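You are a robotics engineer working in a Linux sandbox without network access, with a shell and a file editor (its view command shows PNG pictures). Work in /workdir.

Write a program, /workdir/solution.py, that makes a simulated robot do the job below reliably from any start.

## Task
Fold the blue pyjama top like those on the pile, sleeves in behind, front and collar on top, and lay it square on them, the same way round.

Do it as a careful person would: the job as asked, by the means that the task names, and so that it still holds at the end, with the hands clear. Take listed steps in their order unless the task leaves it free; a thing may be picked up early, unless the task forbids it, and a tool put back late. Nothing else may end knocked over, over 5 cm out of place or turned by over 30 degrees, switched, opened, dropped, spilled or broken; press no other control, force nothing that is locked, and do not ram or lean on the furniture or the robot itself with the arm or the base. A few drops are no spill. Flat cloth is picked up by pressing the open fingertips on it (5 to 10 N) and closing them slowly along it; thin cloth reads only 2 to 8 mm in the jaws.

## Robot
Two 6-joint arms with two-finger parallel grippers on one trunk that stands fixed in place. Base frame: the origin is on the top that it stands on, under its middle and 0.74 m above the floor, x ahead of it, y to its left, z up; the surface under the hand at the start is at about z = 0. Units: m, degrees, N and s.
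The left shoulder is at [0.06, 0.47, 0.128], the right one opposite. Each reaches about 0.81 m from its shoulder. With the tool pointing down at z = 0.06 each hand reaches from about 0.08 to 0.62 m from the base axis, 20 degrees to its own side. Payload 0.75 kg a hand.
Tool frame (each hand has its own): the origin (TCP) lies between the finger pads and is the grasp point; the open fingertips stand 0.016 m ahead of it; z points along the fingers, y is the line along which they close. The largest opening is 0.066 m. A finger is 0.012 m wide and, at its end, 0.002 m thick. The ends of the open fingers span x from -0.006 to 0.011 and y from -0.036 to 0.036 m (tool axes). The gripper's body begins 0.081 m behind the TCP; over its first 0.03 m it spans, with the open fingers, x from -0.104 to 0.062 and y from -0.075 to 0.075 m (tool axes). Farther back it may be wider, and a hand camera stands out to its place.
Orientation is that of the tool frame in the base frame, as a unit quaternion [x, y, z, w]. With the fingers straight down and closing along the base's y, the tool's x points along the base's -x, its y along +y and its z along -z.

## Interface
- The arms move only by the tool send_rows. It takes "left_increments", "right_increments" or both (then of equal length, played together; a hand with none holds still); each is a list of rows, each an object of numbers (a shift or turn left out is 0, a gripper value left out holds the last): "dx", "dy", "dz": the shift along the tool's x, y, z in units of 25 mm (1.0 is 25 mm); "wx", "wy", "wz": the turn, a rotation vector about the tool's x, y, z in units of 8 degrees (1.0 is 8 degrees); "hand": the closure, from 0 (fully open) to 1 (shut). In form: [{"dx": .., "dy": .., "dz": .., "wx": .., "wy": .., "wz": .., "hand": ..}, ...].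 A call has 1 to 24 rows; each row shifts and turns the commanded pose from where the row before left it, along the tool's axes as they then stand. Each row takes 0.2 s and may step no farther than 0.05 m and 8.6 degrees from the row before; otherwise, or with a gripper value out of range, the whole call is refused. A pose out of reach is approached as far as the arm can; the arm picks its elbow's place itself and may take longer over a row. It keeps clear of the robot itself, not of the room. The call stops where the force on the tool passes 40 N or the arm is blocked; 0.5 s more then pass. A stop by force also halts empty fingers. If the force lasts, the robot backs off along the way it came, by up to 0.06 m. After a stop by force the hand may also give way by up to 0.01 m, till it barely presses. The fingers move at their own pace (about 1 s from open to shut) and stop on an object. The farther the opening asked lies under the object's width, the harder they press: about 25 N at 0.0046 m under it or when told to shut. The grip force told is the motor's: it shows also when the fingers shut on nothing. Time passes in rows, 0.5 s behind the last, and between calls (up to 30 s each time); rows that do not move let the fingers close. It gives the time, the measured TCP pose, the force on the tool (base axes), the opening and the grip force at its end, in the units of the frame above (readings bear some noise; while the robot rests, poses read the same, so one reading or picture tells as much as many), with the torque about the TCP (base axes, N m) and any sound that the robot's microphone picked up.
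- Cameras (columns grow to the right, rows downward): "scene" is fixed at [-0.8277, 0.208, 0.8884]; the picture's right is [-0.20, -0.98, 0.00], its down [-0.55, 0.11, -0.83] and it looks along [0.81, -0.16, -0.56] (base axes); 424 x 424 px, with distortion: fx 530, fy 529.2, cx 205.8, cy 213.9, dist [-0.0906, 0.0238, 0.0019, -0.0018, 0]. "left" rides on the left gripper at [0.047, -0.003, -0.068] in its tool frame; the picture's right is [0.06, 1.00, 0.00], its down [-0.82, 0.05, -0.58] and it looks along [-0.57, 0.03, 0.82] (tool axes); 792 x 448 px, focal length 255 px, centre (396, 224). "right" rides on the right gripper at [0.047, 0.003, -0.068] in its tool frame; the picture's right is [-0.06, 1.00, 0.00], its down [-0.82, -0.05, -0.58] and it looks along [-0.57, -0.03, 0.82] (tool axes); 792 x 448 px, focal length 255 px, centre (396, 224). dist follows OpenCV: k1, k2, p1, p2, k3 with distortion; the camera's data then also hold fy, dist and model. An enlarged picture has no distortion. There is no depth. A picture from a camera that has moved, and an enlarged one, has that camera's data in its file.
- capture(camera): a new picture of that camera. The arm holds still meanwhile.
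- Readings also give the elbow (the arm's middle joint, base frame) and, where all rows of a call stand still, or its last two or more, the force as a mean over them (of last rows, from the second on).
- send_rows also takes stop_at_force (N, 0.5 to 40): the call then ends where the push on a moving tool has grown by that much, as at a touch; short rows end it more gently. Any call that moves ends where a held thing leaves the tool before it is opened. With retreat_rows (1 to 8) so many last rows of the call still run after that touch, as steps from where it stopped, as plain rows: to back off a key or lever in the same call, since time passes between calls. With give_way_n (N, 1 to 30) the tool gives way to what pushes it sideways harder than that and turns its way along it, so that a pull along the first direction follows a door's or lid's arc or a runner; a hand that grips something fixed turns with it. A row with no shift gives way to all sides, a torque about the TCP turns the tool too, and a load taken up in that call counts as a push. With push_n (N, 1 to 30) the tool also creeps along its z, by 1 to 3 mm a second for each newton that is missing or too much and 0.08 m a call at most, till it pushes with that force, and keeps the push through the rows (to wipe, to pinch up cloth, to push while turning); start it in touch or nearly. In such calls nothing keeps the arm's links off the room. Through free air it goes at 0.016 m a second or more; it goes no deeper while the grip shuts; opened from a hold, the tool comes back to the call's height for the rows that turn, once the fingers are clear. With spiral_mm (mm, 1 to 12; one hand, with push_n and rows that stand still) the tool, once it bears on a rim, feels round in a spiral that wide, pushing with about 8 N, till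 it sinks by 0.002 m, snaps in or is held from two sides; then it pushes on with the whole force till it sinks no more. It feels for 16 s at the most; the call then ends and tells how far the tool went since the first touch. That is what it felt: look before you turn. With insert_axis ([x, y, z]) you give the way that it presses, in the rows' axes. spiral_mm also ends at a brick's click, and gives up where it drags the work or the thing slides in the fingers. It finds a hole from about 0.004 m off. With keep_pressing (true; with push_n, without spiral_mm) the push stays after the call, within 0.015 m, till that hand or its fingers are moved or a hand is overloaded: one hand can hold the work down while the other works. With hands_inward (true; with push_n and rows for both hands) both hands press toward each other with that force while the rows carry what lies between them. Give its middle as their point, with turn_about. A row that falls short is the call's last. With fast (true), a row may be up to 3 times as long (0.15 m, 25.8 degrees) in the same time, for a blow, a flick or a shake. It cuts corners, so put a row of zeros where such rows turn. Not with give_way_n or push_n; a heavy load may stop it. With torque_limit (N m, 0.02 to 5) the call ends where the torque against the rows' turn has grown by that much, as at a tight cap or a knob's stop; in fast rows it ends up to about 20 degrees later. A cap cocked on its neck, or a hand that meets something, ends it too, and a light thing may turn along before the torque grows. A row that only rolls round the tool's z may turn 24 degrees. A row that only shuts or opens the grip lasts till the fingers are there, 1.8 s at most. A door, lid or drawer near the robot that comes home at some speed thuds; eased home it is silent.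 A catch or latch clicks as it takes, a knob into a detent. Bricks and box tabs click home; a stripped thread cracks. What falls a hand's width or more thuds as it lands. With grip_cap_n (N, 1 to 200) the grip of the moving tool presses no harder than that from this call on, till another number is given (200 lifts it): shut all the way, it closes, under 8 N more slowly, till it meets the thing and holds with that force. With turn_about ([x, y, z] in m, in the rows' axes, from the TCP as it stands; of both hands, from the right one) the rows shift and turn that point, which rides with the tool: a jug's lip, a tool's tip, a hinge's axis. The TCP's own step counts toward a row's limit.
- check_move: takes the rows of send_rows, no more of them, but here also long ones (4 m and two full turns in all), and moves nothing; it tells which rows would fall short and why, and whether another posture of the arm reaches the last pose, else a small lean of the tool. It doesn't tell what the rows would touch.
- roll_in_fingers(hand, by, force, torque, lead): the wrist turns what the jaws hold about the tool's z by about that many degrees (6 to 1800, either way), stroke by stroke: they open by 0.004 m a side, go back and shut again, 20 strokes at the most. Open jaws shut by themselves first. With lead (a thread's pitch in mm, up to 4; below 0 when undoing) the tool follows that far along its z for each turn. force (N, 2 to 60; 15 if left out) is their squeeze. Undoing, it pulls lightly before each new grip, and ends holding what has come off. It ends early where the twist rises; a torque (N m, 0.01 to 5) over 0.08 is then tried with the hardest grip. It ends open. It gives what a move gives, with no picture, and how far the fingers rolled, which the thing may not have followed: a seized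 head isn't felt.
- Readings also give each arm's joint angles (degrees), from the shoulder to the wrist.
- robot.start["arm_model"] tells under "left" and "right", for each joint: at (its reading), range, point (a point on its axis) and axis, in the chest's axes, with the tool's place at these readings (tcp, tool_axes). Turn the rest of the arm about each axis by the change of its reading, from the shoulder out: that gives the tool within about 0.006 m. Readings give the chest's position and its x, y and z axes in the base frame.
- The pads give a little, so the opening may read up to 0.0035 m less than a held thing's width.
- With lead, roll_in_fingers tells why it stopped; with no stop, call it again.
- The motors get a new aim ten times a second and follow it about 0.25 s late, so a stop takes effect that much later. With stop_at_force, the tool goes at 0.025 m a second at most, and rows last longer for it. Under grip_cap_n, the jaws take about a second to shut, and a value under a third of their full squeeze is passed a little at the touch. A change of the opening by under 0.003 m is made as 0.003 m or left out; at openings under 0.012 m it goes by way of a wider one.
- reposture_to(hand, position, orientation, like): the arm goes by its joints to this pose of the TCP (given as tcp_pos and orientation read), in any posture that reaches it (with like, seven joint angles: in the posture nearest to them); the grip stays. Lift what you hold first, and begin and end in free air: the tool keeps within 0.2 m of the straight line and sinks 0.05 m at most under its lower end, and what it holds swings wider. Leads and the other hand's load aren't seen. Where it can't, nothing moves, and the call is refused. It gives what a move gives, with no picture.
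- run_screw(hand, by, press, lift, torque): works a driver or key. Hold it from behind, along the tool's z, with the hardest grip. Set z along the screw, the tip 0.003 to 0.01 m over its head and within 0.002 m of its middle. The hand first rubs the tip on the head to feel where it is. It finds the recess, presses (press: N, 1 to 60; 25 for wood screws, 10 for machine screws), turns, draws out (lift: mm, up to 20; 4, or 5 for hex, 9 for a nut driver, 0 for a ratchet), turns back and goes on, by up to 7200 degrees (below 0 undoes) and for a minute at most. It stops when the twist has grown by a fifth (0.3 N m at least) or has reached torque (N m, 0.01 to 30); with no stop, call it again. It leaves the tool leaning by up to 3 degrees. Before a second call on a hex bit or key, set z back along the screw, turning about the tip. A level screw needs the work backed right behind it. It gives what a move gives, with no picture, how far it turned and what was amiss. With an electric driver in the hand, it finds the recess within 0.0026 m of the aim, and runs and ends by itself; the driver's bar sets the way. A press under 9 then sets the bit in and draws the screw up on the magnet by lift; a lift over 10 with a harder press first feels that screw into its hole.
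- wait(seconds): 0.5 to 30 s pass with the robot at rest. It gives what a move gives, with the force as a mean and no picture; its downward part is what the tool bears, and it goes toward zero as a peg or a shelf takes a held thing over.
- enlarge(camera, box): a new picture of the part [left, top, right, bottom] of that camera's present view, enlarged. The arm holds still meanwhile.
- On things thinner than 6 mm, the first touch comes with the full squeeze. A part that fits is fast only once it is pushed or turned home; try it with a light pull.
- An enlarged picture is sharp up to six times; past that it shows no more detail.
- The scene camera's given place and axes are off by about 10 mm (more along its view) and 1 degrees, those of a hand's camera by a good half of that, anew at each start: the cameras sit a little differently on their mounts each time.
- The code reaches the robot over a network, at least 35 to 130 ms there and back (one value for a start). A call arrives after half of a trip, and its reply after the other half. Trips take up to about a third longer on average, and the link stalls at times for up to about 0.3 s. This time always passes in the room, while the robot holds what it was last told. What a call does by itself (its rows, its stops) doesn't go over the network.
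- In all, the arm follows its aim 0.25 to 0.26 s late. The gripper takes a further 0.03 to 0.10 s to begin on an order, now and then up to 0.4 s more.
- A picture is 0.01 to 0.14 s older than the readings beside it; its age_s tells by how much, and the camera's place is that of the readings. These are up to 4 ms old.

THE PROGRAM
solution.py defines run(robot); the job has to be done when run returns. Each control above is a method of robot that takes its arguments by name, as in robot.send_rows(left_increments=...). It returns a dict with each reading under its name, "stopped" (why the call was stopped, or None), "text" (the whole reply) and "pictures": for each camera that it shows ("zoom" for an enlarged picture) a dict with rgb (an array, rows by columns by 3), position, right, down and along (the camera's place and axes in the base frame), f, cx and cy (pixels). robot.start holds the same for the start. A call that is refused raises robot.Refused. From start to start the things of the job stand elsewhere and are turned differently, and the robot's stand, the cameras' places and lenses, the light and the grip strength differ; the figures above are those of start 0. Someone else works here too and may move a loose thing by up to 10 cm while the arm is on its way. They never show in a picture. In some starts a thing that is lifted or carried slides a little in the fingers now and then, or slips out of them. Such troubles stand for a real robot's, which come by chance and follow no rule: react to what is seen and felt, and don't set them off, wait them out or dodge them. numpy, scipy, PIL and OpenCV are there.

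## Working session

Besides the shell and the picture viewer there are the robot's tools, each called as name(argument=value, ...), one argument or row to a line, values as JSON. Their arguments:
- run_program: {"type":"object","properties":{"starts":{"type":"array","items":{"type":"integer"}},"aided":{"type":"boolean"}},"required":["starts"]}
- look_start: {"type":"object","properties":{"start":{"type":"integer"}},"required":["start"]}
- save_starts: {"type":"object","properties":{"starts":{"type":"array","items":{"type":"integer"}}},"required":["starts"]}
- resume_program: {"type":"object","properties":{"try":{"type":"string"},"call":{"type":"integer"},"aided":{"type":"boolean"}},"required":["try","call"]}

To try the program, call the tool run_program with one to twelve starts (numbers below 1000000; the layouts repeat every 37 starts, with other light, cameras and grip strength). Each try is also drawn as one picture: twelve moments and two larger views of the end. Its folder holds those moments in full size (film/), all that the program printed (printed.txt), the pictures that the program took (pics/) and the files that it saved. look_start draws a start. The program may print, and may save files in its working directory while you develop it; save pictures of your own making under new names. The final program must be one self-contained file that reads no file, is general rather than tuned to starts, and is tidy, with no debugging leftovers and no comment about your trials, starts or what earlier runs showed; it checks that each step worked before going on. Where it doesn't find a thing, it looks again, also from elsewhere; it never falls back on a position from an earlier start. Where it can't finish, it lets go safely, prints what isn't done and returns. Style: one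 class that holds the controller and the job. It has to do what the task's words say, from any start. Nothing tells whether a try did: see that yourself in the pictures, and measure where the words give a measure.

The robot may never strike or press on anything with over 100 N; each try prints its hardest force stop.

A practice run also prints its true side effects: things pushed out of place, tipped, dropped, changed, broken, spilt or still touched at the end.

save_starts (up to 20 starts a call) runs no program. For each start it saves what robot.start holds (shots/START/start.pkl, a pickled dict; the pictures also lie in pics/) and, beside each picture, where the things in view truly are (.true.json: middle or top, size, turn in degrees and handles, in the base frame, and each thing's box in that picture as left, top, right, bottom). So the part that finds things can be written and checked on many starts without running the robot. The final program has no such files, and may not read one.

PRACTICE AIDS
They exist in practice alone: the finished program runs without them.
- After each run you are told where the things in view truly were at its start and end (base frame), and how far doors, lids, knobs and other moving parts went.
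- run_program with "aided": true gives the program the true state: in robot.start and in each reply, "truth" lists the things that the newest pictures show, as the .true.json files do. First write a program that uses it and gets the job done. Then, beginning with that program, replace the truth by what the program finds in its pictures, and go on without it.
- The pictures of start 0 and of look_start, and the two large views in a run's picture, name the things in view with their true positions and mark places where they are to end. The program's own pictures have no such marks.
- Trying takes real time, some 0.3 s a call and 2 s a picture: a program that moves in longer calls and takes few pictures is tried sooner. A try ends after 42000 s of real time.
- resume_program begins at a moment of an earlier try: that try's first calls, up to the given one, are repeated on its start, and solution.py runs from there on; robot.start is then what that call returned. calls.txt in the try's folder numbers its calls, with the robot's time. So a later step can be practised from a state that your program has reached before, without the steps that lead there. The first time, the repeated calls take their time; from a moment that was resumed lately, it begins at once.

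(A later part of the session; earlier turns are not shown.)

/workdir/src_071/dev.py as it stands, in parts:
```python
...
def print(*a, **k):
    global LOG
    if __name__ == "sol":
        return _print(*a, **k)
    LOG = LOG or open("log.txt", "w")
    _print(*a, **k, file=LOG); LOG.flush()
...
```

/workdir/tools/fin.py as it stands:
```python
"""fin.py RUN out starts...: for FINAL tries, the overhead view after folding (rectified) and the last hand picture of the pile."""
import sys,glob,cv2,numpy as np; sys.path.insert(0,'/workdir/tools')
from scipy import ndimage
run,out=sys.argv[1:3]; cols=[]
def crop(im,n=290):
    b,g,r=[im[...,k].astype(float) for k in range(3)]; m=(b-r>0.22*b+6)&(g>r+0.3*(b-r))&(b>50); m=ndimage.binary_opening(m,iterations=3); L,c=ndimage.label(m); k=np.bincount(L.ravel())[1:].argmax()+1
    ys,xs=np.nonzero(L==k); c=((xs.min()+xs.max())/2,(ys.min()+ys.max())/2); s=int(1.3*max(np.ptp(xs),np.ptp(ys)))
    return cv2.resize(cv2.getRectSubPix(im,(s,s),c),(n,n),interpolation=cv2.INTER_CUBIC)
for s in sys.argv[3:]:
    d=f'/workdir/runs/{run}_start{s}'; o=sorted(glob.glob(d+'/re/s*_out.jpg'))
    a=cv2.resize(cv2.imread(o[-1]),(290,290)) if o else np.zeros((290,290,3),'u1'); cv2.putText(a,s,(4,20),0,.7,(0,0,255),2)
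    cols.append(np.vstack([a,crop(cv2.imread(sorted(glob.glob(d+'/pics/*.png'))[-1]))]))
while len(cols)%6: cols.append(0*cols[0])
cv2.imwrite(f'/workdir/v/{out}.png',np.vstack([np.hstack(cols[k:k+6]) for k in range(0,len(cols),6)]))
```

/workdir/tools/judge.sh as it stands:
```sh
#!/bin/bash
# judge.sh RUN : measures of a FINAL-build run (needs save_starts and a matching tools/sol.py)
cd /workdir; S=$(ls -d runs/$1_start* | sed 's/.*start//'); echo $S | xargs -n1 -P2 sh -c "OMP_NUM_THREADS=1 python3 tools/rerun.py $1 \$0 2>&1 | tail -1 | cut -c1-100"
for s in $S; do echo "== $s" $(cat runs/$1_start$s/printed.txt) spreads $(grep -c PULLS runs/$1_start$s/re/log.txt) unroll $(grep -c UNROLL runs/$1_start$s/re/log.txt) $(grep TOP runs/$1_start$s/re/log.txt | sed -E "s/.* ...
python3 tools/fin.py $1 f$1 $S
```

run_program(
  starts=[1185,1188,1191,1194,1197,1200,1203,1206,1210,1212,1216,1218],
)

```text
start 1185: the program ran to its end; ended at 347 s after 272 calls; force stops 0; side effects: none; picture: runs/071_start1185/film.png
truly, at the start (base frame, m): blue pyjama top middle [0.333, -0.177, 0.028], its own corners (two of the hem, then the upper outer ends) [[0.315, -0.271, 0.004], [0.288, -0.063, 0.002], [0.341, -0.161, 0.001], [0.356, -0.173, 0.001]], the middle of its top edge [0.262, -0.149, 0.002], 16% lying open; folded pink pyjama top middle [0.292, 0.268, 0.039], turned 69.0 degrees; folded green pyjama top middle [0.278, 0.261, 0.013], turned 66.0 degrees
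truly, at the end (base frame, m): blue pyjama top middle [0.325, 0.259, 0.067], its own corners (two of the hem, then the upper outer ends) [[0.332, 0.202, 0.056], [0.335, 0.29, 0.069], [0.268, 0.345, 0.053], [0.211, 0.216, 0.053]], the middle of its top edge [0.213, 0.297, 0.054], 24% lying open; folded pink pyjama top middle [0.307, 0.261, 0.039], turned 77.0 degrees; folded green pyjama top middle [0.3, 0.259, 0.013], turned 76.0 degrees
truly, parts that move: dial turns from 0 (shut) to 355 (open) degrees: 0 at the start, 0 to 0 on the way, 0 at the end

start 1188: the program ran to its end; ended at 315 s after 246 calls; force stops 0; side effects: none; picture: runs/071_start1188/film.png
truly, at the start (base frame, m): blue pyjama top middle [0.194, -0.155, 0.028], its own corners (two of the hem, then the upper outer ends) [[0.165, -0.246, 0.004], [0.163, -0.036, 0.002], [0.203, -0.14, 0.001], [0.217, -0.154, 0.001]], the middle of its top edge [0.127, -0.119, 0.002], 15% lying open; folded pink pyjama top middle [0.132, 0.214, 0.039], turned 82.0 degrees; folded green pyjama top middle [0.122, 0.203, 0.013], turned 80.0 degrees
truly, at the end (base frame, m): blue pyjama top middle [0.138, 0.217, 0.069], its own corners (two of the hem, then the upper outer ends) [[0.159, 0.157, 0.053], [0.168, 0.231, 0.063], [0.08, 0.299, 0.055], [0.057, 0.167, 0.053]], the middle of its top edge [0.046, 0.215, 0.059], 23% lying open
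truly, parts that move: dial turns from 0 (shut) to 355 (open) degrees: 0 at the start, 0 to 0 on the way, 0 at the end

start 1191: the program ran to its end; ended at 407 s after 312 calls; force stops 0; side effects: none; picture: runs/071_start1191/film.png
truly, at the start (base frame, m): blue pyjama top middle [0.28, -0.08, 0.028], its own corners (two of the hem, then the upper outer ends) [[0.293, -0.174, 0.004], [0.201, 0.015, 0.002], [0.283, -0.062, 0.001], [0.301, -0.068, 0.001]], the middle of its top edge [0.204, -0.076, 0.002], 15% lying open; folded pink pyjama top middle [0.305, 0.389, 0.039], turned 118.0 degrees; folded green pyjama top middle [0.313, 0.37, 0.013], turned 115.0 degrees
truly, at the end (base frame, m): blue pyjama top middle [0.32, 0.391, 0.066], its own corners (two of the hem, then the upper outer ends) [[0.353, 0.324, 0.056], [0.322, 0.409, 0.057], [0.234, 0.427, 0.061], [0.267, 0.299, 0.053]], the middle of its top edge [0.22, 0.347, 0.059], 24% lying open; folded pink pyjama top middle [0.301, 0.386, 0.039], turned 119.0 degrees; folded green pyjama top middle [0.313, 0.373, 0.013], turned 116.0 degrees
truly, parts that move: dial turns from 0 (shut) to 355 (open) degrees: 0 at the start, 0 to 0 on the way, 0 at the end

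start 1194: the program ran to its end; ended at 359 s after 293 calls; force stops 0; side effects: none; picture: runs/071_start1194/film.png
truly, at the start (base frame, m): blue pyjama top middle [0.174, 0.05, 0.028], its own corners (two of the hem, then the upper outer ends) [[0.204, 0.141, 0.004], [0.205, -0.069, 0.002], [0.165, 0.035, 0.001], [0.151, 0.049, 0.001]], the middle of its top edge [0.241, 0.014, 0.002], 16% lying open; dial middle [0.548, -0.64, 0.048], turned to 0.0 degrees (shut 0.0, open 355.0); kitchen timer middle [0.548, -0.64, 0.017], turned -105.0 degrees; folded pink pyjama top middle [0.206, -0.266, 0.039], turned -61.0 degrees; folded green pyjama top middle [0.199, -0.246, 0.013], turned -64.0 degrees
truly, at the end (base frame, m): blue pyjama top middle [0.195, -0.274, 0.068], its own corners (two of the hem, then the upper outer ends) [[0.156, -0.241, 0.054], [0.189, -0.311, 0.061], [0.284, -0.29, 0.061], [0.201, -0.168, 0.058]], the middle of its top edge [0.281, -0.22, 0.056], 22% lying open; dial middle [0.548, -0.64, 0.048], turned to 0.0 degrees (shut 0.0, open 355.0); kitchen timer middle [0.548, -0.64, 0.017], turned -105.0 degrees; folded pink pyjama top middle [0.209, -0.281, 0.039], turned -51.0 degrees; folded green pyjama top middle [0.203, -0.269, 0.013], turned -53.0 degrees
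truly, parts that move: dial turns from 0 (shut) to 355 (open) degrees: 0 at the start, 0 to 0 on the way, 0 at the end

start 1197: the program ran to its end; ended at 370 s after 288 calls; force stops 0; side effects: none; picture: runs/071_start1197/film.png
truly, at the start (base frame, m): blue pyjama top middle [0.308, 0.023, 0.028], its own corners (two of the hem, then the upper outer ends) [[0.283, -0.07, 0.004], [0.271, 0.14, 0.002], [0.317, 0.038, 0.001], [0.331, 0.025, 0.001]], the middle of its top edge [0.239, 0.056, 0.002], 16% lying open; folded pink pyjama top middle [0.319, 0.517, 0.039], turned 111.0 degrees; folded green pyjama top middle [0.329, 0.498, 0.013], turned 108.0 degrees
truly, at the end (base frame, m): blue pyjama top middle [0.343, 0.525, 0.067], its own corners (two of the hem, then the upper outer ends) [[0.324, 0.488, 0.056], [0.376, 0.544, 0.059], [0.265, 0.556, 0.053], [0.276, 0.427, 0.053]], the middle of its top edge [0.235, 0.502, 0.054], 23% lying open; folded pink pyjama top middle [0.334, 0.526, 0.039], turned 111.0 degrees
truly, parts that move: dial turns from 0 (shut) to 355 (open) degrees: 0 at the start, 0 to 0 on the way, 0 at the end

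start 1200: the program ran to its end; ended at 349 s after 280 calls; force stops 0; side effects: none; picture: runs/071_start1200/film.png
truly, at the start (base frame, m): blue pyjama top middle [0.157, 0.157, 0.028], its own corners (two of the hem, then the upper outer ends) [[0.205, 0.239, 0.004], [0.162, 0.034, 0.002], [0.145, 0.144, 0.001], [0.134, 0.16, 0.001]], the middle of its top edge [0.215, 0.107, 0.002], 16% lying open; dial middle [0.548, -0.54, 0.048], turned to 0.0 degrees (shut 0.0, open 355.0); kitchen timer middle [0.548, -0.54, 0.017], turned -105.0 degrees; folded pink pyjama top middle [0.234, -0.289, 0.039], turned -92.0 degrees; folded green pyjama top middle [0.24, -0.276, 0.013], turned -95.0 degrees
truly, at the end (base frame, m): blue pyjama top middle [0.236, -0.276, 0.067], its own corners (two of the hem, then the upper outer ends) [[0.222, -0.211, 0.056], [0.206, -0.291, 0.066], [0.307, -0.349, 0.053], [0.312, -0.218, 0.055]], the middle of its top edge [0.348, -0.285, 0.06], 23% lying open; dial middle [0.548, -0.54, 0.048], turned to 0.0 degrees (shut 0.0, open 355.0); folded pink pyjama top middle [0.25, -0.292, 0.039], turned -90.0 degrees; kitchen timer middle [0.548, -0.54, 0.017], turned -105.0 degrees; folded green pyjama top middle [0.246, -0.286, 0.013], turned -91.0 degrees
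truly, parts that move: dial turns from 0 (shut) to 355 (open) degrees: 0 at the start, 0 to 0 on the way, 0 at the end

start 1203: the program ran to its end; ended at 353 s after 278 calls; force stops 0; side effects: none; picture: runs/071_start1203/film.png
truly, at the start (base frame, m): blue pyjama top middle [0.15, 0.179, 0.028], its own corners (two of the hem, then the upper outer ends) [[0.147, 0.275, 0.004], [0.218, 0.078, 0.002], [0.146, 0.162, 0.001], [0.128, 0.17, 0.001]], the middle of its top edge [0.225, 0.168, 0.002], 16% lying open; dial middle [0.548, -0.54, 0.048], turned to 0.0 degrees (shut 0.0, open 355.0); kitchen timer middle [0.548, -0.54, 0.017], turned -105.0 degrees; folded pink pyjama top middle [0.249, -0.24, 0.039], turned -124.0 degrees; folded green pyjama top middle [0.266, -0.238, 0.013], turned -126.0 degrees
truly, at the end (base frame, m): blue pyjama top middle [0.25, -0.218, 0.066], its own corners (two of the hem, then the upper outer ends) [[0.288, -0.145, 0.056], [0.2, -0.244, 0.054], [0.282, -0.309, 0.056], [0.379, -0.217, 0.054]], the middle of its top edge [0.337, -0.292, 0.046], 23% lying open; dial middle [0.548, -0.54, 0.048], turned to 0.0 degrees (shut 0.0, open 355.0); kitchen timer middle [0.548, -0.54, 0.017], turned -105.0 degrees; folded pink pyjama top middle [0.252, -0.235, 0.039], turned -120.0 degrees
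truly, parts that move: dial turns from 0 (shut) to 355 (open) degrees: 0 at the start, 0 to 0 on the way, 0 at the end

start 1206: the program ran to its end; ended at 317 s after 259 calls; force stops 0; side effects: none; picture: runs/071_start1206/film.png
truly, at the start (base frame, m): blue pyjama top middle [0.153, -0.102, 0.028], its own corners (two of the hem, then the upper outer ends) [[0.118, -0.191, 0.004], [0.129, 0.018, 0.002], [0.163, -0.088, 0.001], [0.176, -0.102, 0.001]], the middle of its top edge [0.088, -0.062, 0.002], 16% lying open; folded pink pyjama top middle [0.156, 0.224, 0.039], turned 109.0 degrees
truly, at the end (base frame, m): blue pyjama top middle [0.177, 0.224, 0.065], its own corners (two of the hem, then the upper outer ends) [[0.165, 0.169, 0.053], [0.193, 0.255, 0.054], [0.086, 0.262, 0.053], [0.113, 0.134, 0.053]], the middle of its top edge [0.065, 0.199, 0.053], 24% lying open

start 1210: the program ran to its end; ended at 385 s after 296 calls; force stops 0; side effects: none; picture: runs/071_start1210/film.png
truly, at the start (base frame, m): blue pyjama top middle [0.186, -0.197, 0.028], its own corners (two of the hem, then the upper outer ends) [[0.188, -0.293, 0.004], [0.119, -0.095, 0.002], [0.191, -0.181, 0.001], [0.208, -0.189, 0.001]], the middle of its top edge [0.111, -0.184, 0.002], 15% lying open; folded pink pyjama top middle [0.305, 0.228, 0.039], turned 85.0 degrees; folded green pyjama top middle [0.295, 0.216, 0.013], turned 82.0 degrees
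truly, at the end (base frame, m): blue pyjama top middle [0.334, 0.218, 0.067], its own corners (two of the hem, then the upper outer ends) [[0.346, 0.163, 0.054], [0.388, 0.254, 0.061], [0.265, 0.292, 0.053], [0.236, 0.161, 0.053]], the middle of its top edge [0.222, 0.24, 0.055], 24% lying open; folded pink pyjama top middle [0.319, 0.222, 0.039], turned 88.0 degrees
truly, parts that move: dial turns from 0 (shut) to 355 (open) degrees: 0 at the start, 0 to 0 on the way, 0 at the end

start 1212: the program ran to its end; ended at 295 s after 239 calls; force stops 0; side effects: none; picture: runs/071_start1212/film.png
truly, at the start (base frame, m): blue pyjama top middle [0.297, -0.107, 0.028], its own corners (two of the hem, then the upper outer ends) [[0.297, -0.203, 0.004], [0.232, -0.004, 0.002], [0.302, -0.091, 0.001], [0.319, -0.099, 0.001]], the middle of its top edge [0.222, -0.093, 0.002], 16% lying open; folded pink pyjama top middle [0.25, 0.288, 0.039], turned 125.0 degrees; folded green pyjama top middle [0.255, 0.269, 0.013], turned 122.0 degrees
truly, at the end (base frame, m): blue pyjama top middle [0.281, 0.283, 0.067], its own corners (two of the hem, then the upper outer ends) [[0.337, 0.264, 0.055], [0.287, 0.363, 0.053], [0.194, 0.301, 0.062], [0.238, 0.177, 0.053]], the middle of its top edge [0.195, 0.223, 0.059], 23% lying open; folded pink pyjama top middle [0.269, 0.28, 0.039], turned 129.0 degrees; folded green pyjama top middle [0.278, 0.265, 0.013], turned 125.0 degrees
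truly, parts that move: dial turns from 0 (shut) to 355 (open) degrees: 0 at the start, 0 to 0 on the way, 0 at the end

start 1216: the program ran to its end; ended at 362 s after 278 calls; force stops 0; side effects: none; picture: runs/071_start1216/film.png
truly, at the start (base frame, m): blue pyjama top middle [0.263, -0.088, 0.028], its own corners (two of the hem, then the upper outer ends) [[0.272, -0.184, 0.004], [0.189, 0.009, 0.002], [0.267, -0.071, 0.001], [0.284, -0.078, 0.001]], the middle of its top edge [0.188, -0.081, 0.002], 15% lying open; folded pink pyjama top middle [0.315, 0.423, 0.039], turned 94.0 degrees; folded green pyjama top middle [0.317, 0.409, 0.013], turned 91.0 degrees
truly, at the end (base frame, m): blue pyjama top middle [0.339, 0.432, 0.069], its own corners (two of the hem, then the upper outer ends) [[0.313, 0.374, 0.055], [0.326, 0.505, 0.054], [0.291, 0.493, 0.059], [0.256, 0.366, 0.053]], the middle of its top edge [0.248, 0.431, 0.058], 22% lying open; folded pink pyjama top middle [0.328, 0.431, 0.039], turned 91.0 degrees
truly, parts that move: dial turns from 0 (shut) to 355 (open) degrees: 0 at the start, 0 to 0 on the way, 0 at the end

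start 1218: the program ran to its end; ended at 371 s after 295 calls; force stops 0; side effects: none; picture: runs/071_start1218/film.png
truly, at the start (base frame, m): blue pyjama top middle [0.182, 0.174, 0.028], its own corners (two of the hem, then the upper outer ends) [[0.21, 0.266, 0.004], [0.215, 0.056, 0.002], [0.173, 0.159, 0.001], [0.159, 0.172, 0.001]], the middle of its top edge [0.25, 0.139, 0.002], 15% lying open; dial middle [0.548, -0.54, 0.048], turned to 0.0 degrees (shut 0.0, open 355.0); kitchen timer middle [0.548, -0.54, 0.017], turned -105.0 degrees; folded pink pyjama top middle [0.18, -0.26, 0.039], turned -104.0 degrees; folded green pyjama top middle [0.192, -0.251, 0.013], turned -107.0 degrees
truly, at the end (base frame, m): blue pyjama top middle [0.176, -0.232, 0.066], its own corners (two of the hem, then the upper outer ends) [[0.198, -0.18, 0.054], [0.149, -0.252, 0.053], [0.235, -0.298, 0.065], [0.28, -0.18, 0.053]], the middle of its top edge [0.28, -0.264, 0.044], 22% lying open; dial middle [0.548, -0.54, 0.048], turned to 0.0 degrees (shut 0.0, open 355.0); kitchen timer middle [0.548, -0.54, 0.017], turned -105.0 degrees
truly, parts that move: dial turns from 0 (shut) to 355 (open) degrees: 0 at the start, 0 to 0 on the way, 0 at the end
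```

```bash
cd /workdir; cmp solution.py final_071.py && echo same; for d in runs/071_start*; do echo $d $(cat $d/printed.txt); done
```

```text
same
runs/071_start1185
runs/071_start1188
runs/071_start1191
runs/071_start1194
runs/071_start1197
runs/071_start1200
runs/071_start1203
runs/071_start1206
runs/071_start1210
runs/071_start1212
runs/071_start1216
runs/071_start1218
```

save_starts(
  starts=[1185,1188,1191,1194,1197,1200,1203,1206,1210,1212,1216,1218],
)

```text
shots/1185: start.pkl, pics/000_scene.true.json, pics/000_right.true.json, pics/000_left.true.json
shots/1188: start.pkl, pics/000_scene.true.json, pics/000_right.true.json, pics/000_left.true.json
shots/1191: start.pkl, pics/000_scene.true.json, pics/000_right.true.json, pics/000_left.true.json
shots/1194: start.pkl, pics/000_scene.true.json, pics/000_right.true.json, pics/000_left.true.json
shots/1197: start.pkl, pics/000_scene.true.json, pics/000_right.true.json, pics/000_left.true.json
shots/1200: start.pkl, pics/000_scene.true.json, pics/000_right.true.json, pics/000_left.true.json
shots/1203: start.pkl, pics/000_scene.true.json, pics/000_right.true.json, pics/000_left.true.json
shots/1206: start.pkl, pics/000_scene.true.json, pics/000_right.true.json, pics/000_left.true.json
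shots/1210: start.pkl, pics/000_scene.true.json, pics/000_right.true.json, pics/000_left.true.json
shots/1212: start.pkl, pics/000_scene.true.json, pics/000_right.true.json, pics/000_left.true.json
shots/1216: start.pkl, pics/000_scene.true.json, pics/000_right.true.json, pics/000_left.true.json
shots/1218: start.pkl, pics/000_scene.true.json, pics/000_right.true.json, pics/000_left.true.json
```

```bash
cd /workdir; timeout 570 tools/judge.sh 071; cmp solution.py final_071.py && echo same
```

```text
== 1185 spreads 1 unroll 0 0.232,0.061 0.198,0.096
   sides [(-12, 114, 112), (82, 109, 97), (-70, 105, 101), (-8, 97, 94)]
== 1188 spreads 1 unroll 0 0.232,0.061 0.194,0.084
   sides [(68, 114, 112), (48, 112, 99), (22, 105, 100), (80, 94, 80)]
== 1191 spreads 1 unroll 0 0.232,0.061 0.196,0.093
   sides [(54, 109, 106), (66, 104, 93), (-18, 106, 104), (-30, 100, 91)]
== 1194 spreads 1 unroll 0 0.234,0.062 0.194,0.098
   sides [(66, 111, 97), (62, 114, 91), (-78, 115, 104), (74, 92, 82)]
TUCK [1.    0.062 0.114 0.091 0.018 0.058 0.015]
   sides [(68, 111, 97), (40, 105, 90), (-66, 112, 106), (74, 92, 83)]
== 1197 spreads 1 unroll 0 0.23,0.062 0.198,0.092 0.198,0.094
   sides [(52, 108, 102), (-64, 106, 99), (-2, 109, 106), (78, 98, 88)]
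== 1200 spreads 1 unroll 0 0.234,0.062 0.22,0.064 0.196,0.096
   sides [(62, 104, 96), (52, 105, 97), (-52, 112, 99), (-54, 105, 94)]
== 1203 spreads 1 unroll 0 0.23,0.059 0.194,0.097
   sides [(68, 106, 90), (42, 107, 93), (-84, 114, 98), (-42, 97, 93)]
== 1206 spreads 1 unroll 0 0.232,0.061 0.196,0.093
   sides [(32, 115, 111), (32, 104, 94), (-12, 103, 101), (0, 109, 95)]
TUCK [ 3.    -0.     0.109  0.095  0.005  0.064  0.031]
   sides [(44, 115, 111), (34, 103, 93), (-14, 103, 100), (82, 102, 87)]
== 1210 spreads 1 unroll 0 0.234,0.062 0.23,0.062 0.196,0.095
   sides [(46, 111, 103), (36, 106, 96), (-32, 106, 103), (84, 97, 84)]
== 1212 spreads 1 unroll 0 0.232,0.061 0.198,0.096
   sides [(64, 105, 98), (68, 114, 97), (-12, 110, 107), (-8, 93, 86)]
== 1216 spreads 1 unroll 0 0.234,0.062 0.196,0.097
   sides [(66, 109, 104), (62, 106, 90), (-50, 103, 95), (84, 96, 87)]
== 1218 spreads 1 unroll 0 0.232,0.061 0.2,0.099
   sides [(68, 108, 95), (84, 113, 94), (-76, 107, 92), (-52, 99, 90)]
TUCK [1.    0.084 0.113 0.094 0.018 0.058 0.015]
   sides [(66, 106, 96), (42, 110, 94), (-64, 109, 91), (-52, 100, 90)]
same
```

View /workdir/v/f071.png

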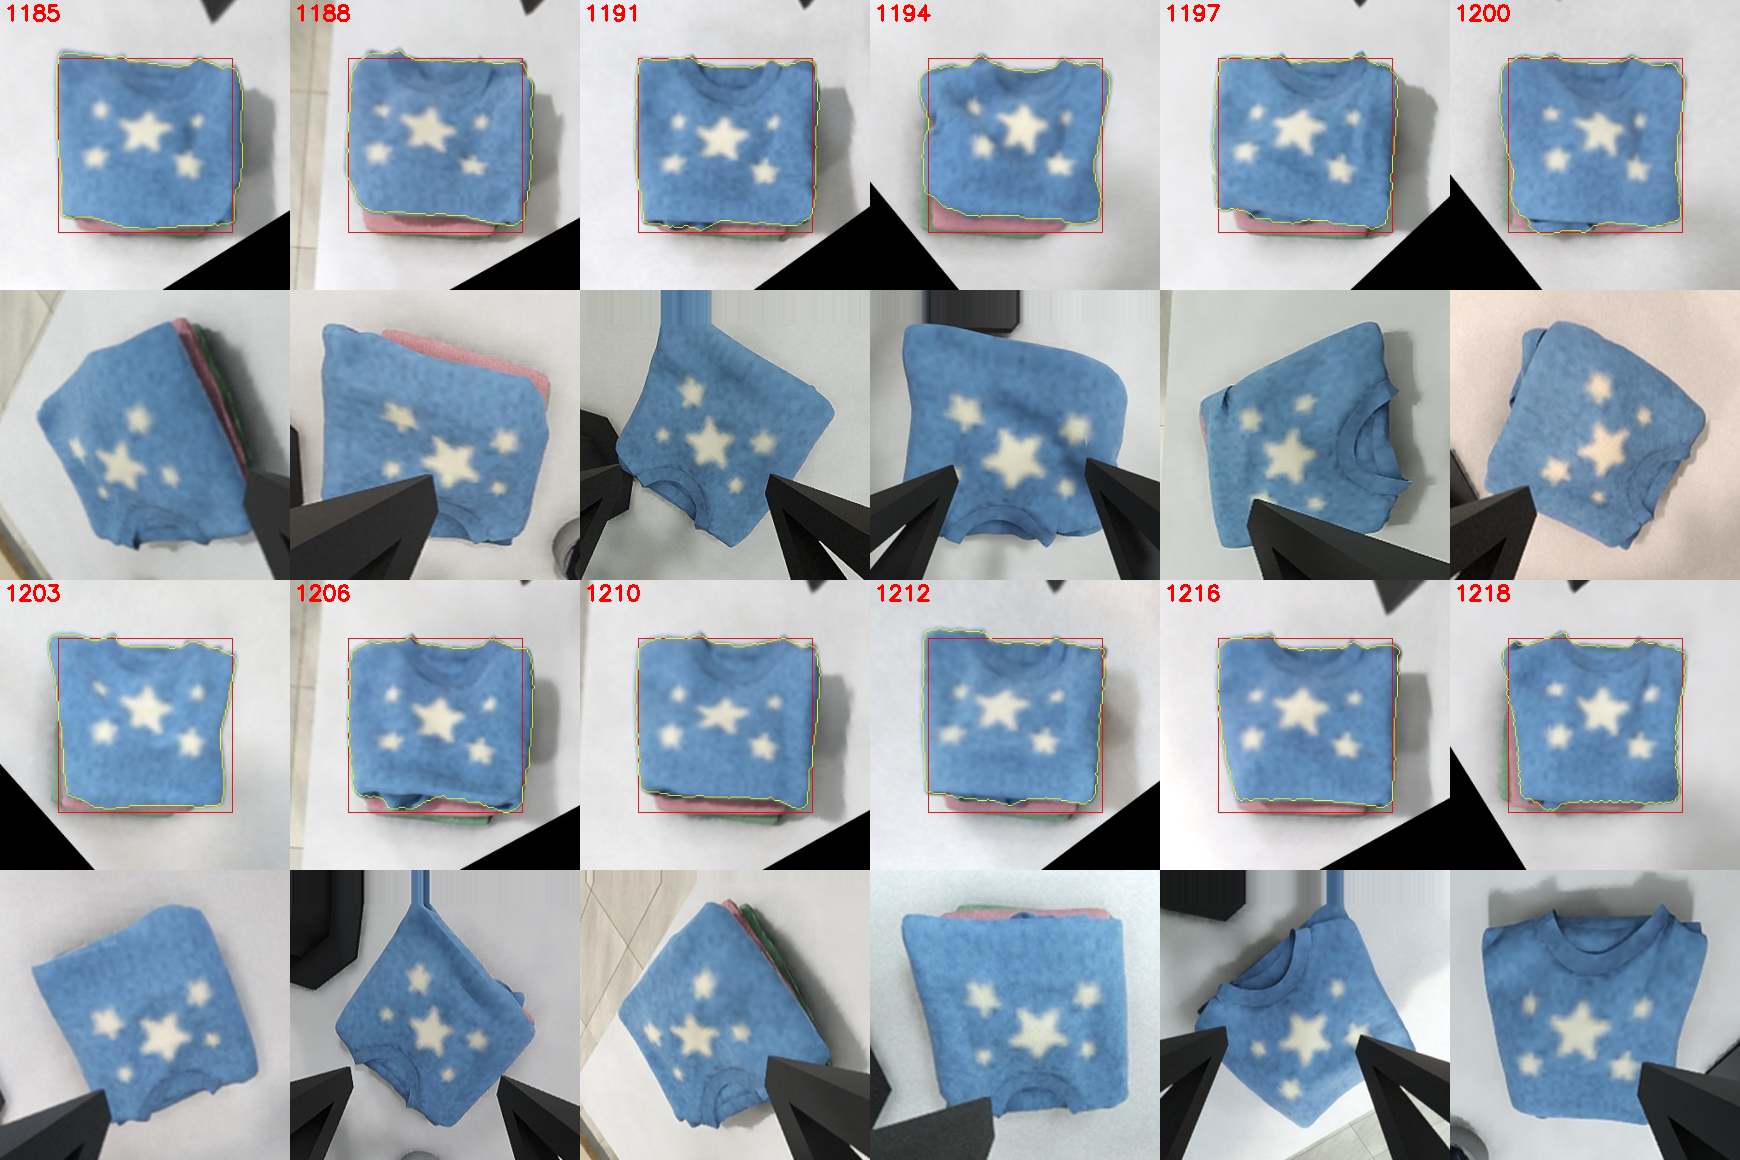

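```bash
cd /workdir; cat tools/fin.py; ls runs/071_start1216/film runs/071_start1216/re
```

```text
"""fin.py RUN out starts...: for FINAL tries, the overhead view after folding (rectified) and the last hand picture of the pile."""
import sys,glob,cv2,numpy as np; sys.path.insert(0,'/workdir/tools')
from scipy import ndimage
run,out=sys.argv[1:3]; cols=[]
def crop(im,n=290):
    b,g,r=[im[...,k].astype(float) for k in range(3)]; m=(b-r>0.22*b+6)&(g>r+0.3*(b-r))&(b>50); m=ndimage.binary_opening(m,iterations=3); L,c=ndimage.label(m); k=np.bincount(L.ravel())[1:].argmax()+1
    ys,xs=np.nonzero(L==k); c=((xs.min()+xs.max())/2,(ys.min()+ys.max())/2); s=int(1.3*max(np.ptp(xs),np.ptp(ys)))
    return cv2.resize(cv2.getRectSubPix(im,(s,s),c),(n,n),interpolation=cv2.INTER_CUBIC)
for s in sys.argv[3:]:
    d=f'/workdir/runs/{run}_start{s}'; o=sorted(glob.glob(d+'/re/s*_out.jpg'))
    a=cv2.resize(cv2.imread(o[-1]),(290,290)) if o else np.zeros((290,290,3),'u1'); cv2.putText(a,s,(4,20),0,.7,(0,0,255),2)
    cols.append(np.vstack([a,crop(cv2.imread(sorted(glob.glob(d+'/pics/*.png'))[-1]))]))
while len(cols)%6: cols.append(0*cols[0])
cv2.imwrite(f'/workdir/v/{out}.png',np.vstack([np.hstack(cols[k:k+6]) for k in range(0,len(cols),6)]))
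runs/071_start1216/film:
00_0s.png
01_22s.png
02_40s.png
03_64s.png
04_87s.png
05_112s.png
06_132s.png
07_167s.png
08_196s.png
09_252s.png
10_296s.png
11_362s.png

runs/071_start1216/re:
k082_47.7.pkl
k186_146.9.pkl
k219_181.1.pkl
k234_197.1.pkl
k255_245.1.pkl
k260_239.8.pkl
log.txt
m082_top.png
m186_heap.png
m219_L.png
m234_A.png
s082_top.jpg
s186_heap.jpg
s219_L.jpg
s234_A.jpg
s255_out.jpg
```

```bash
cd /workdir; python - <<'E'
import cv2,glob
f=cv2.imread('runs/071_start1216/film.png'); print(f.shape, cv2.imread('runs/071_start1216/film/11_362s.png').shape)
E
ls tools
```

```text
(1000, 1280, 3) (400, 640, 3)
al.py
al2.py
bs.py
cal.py
cal2.py
cal3.py
cal4.py
caldata.pkl
cf.py
devlib.py
dl.py
e1.py
e2.py
e3.py
edges.py
ends.py
fake.py
fin.py
fitbody.py
fp.py
geo.py
hp.py
hs.py
judge.sh
kin.py
last.py
lg.sh
many.py
ml.py
mont.py
mt.py
pd.py
pk.py
pre.py
pre2.py
pw.py
replay.py
rerun.py
rv.py
rz.py
sh.py
simpush.py
sol.py
sums.py
sv.py
t11.py
t12.py
t13.py
t6.py
t7.py
t8.py
t_tips.py
tab.py
tr.py
tv.py
views.py
```

View /workdir/runs/071_start1216/film.png

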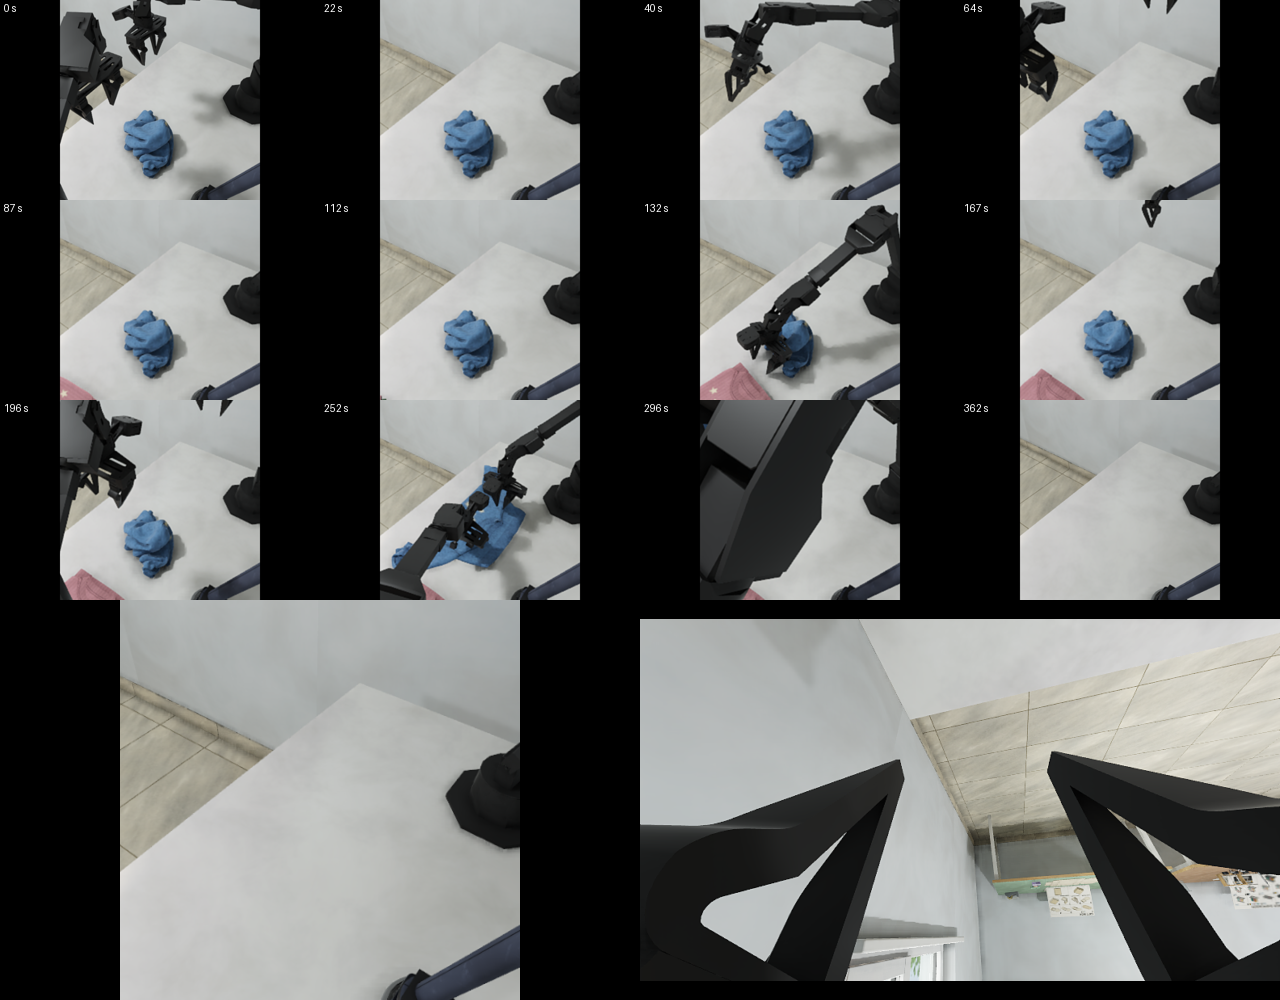

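```bash
cd /workdir; python - <<'E'
import glob,cv2,numpy as np
from scipy import ndimage
def crop(im,n=420):
    b,g,r=[im[...,k].astype(float) for k in range(3)]; m=(b-r>0.22*b+6)&(g>r+0.3*(b-r))&(b>50); m=ndimage.binary_opening(m,iterations=3); L,c=ndimage.label(m)
    if not c: return np.zeros((n,n,3),'u1')
    k=np.bincount(L.ravel())[1:].argmax()+1
    ys,xs=np.nonzero(L==k); c=((xs.min()+xs.max())/2,(ys.min()+ys.max())/2); s=int(1.3*max(np.ptp(xs),np.ptp(ys)))
    return cv2.resize(cv2.getRectSubPix(im,(s,s),c),(n,n),interpolation=cv2.INTER_CUBIC)
for name,S in (('a',[1216,1194,1206,1188,1197,1203]),('b',[1185,1191,1200,1210,1212,1218])):
    T=[]
    for s in S:
        d=f'runs/071_start{s}'
        a=crop(cv2.imread(sorted(glob.glob(d+'/pics/*.png'))[-1])); cv2.putText(a,str(s),(4,20),0,.7,(0,0,255),2)
        T.append(np.hstack([a,crop(cv2.imread(d+'/film.png')[600:,:640].copy())]))
    cv2.imwrite(f'v/e071{name}.jpg',np.vstack([np.hstack(T[k:k+2]) for k in (0,2,4)]))
E
```

```text
(no output)
```

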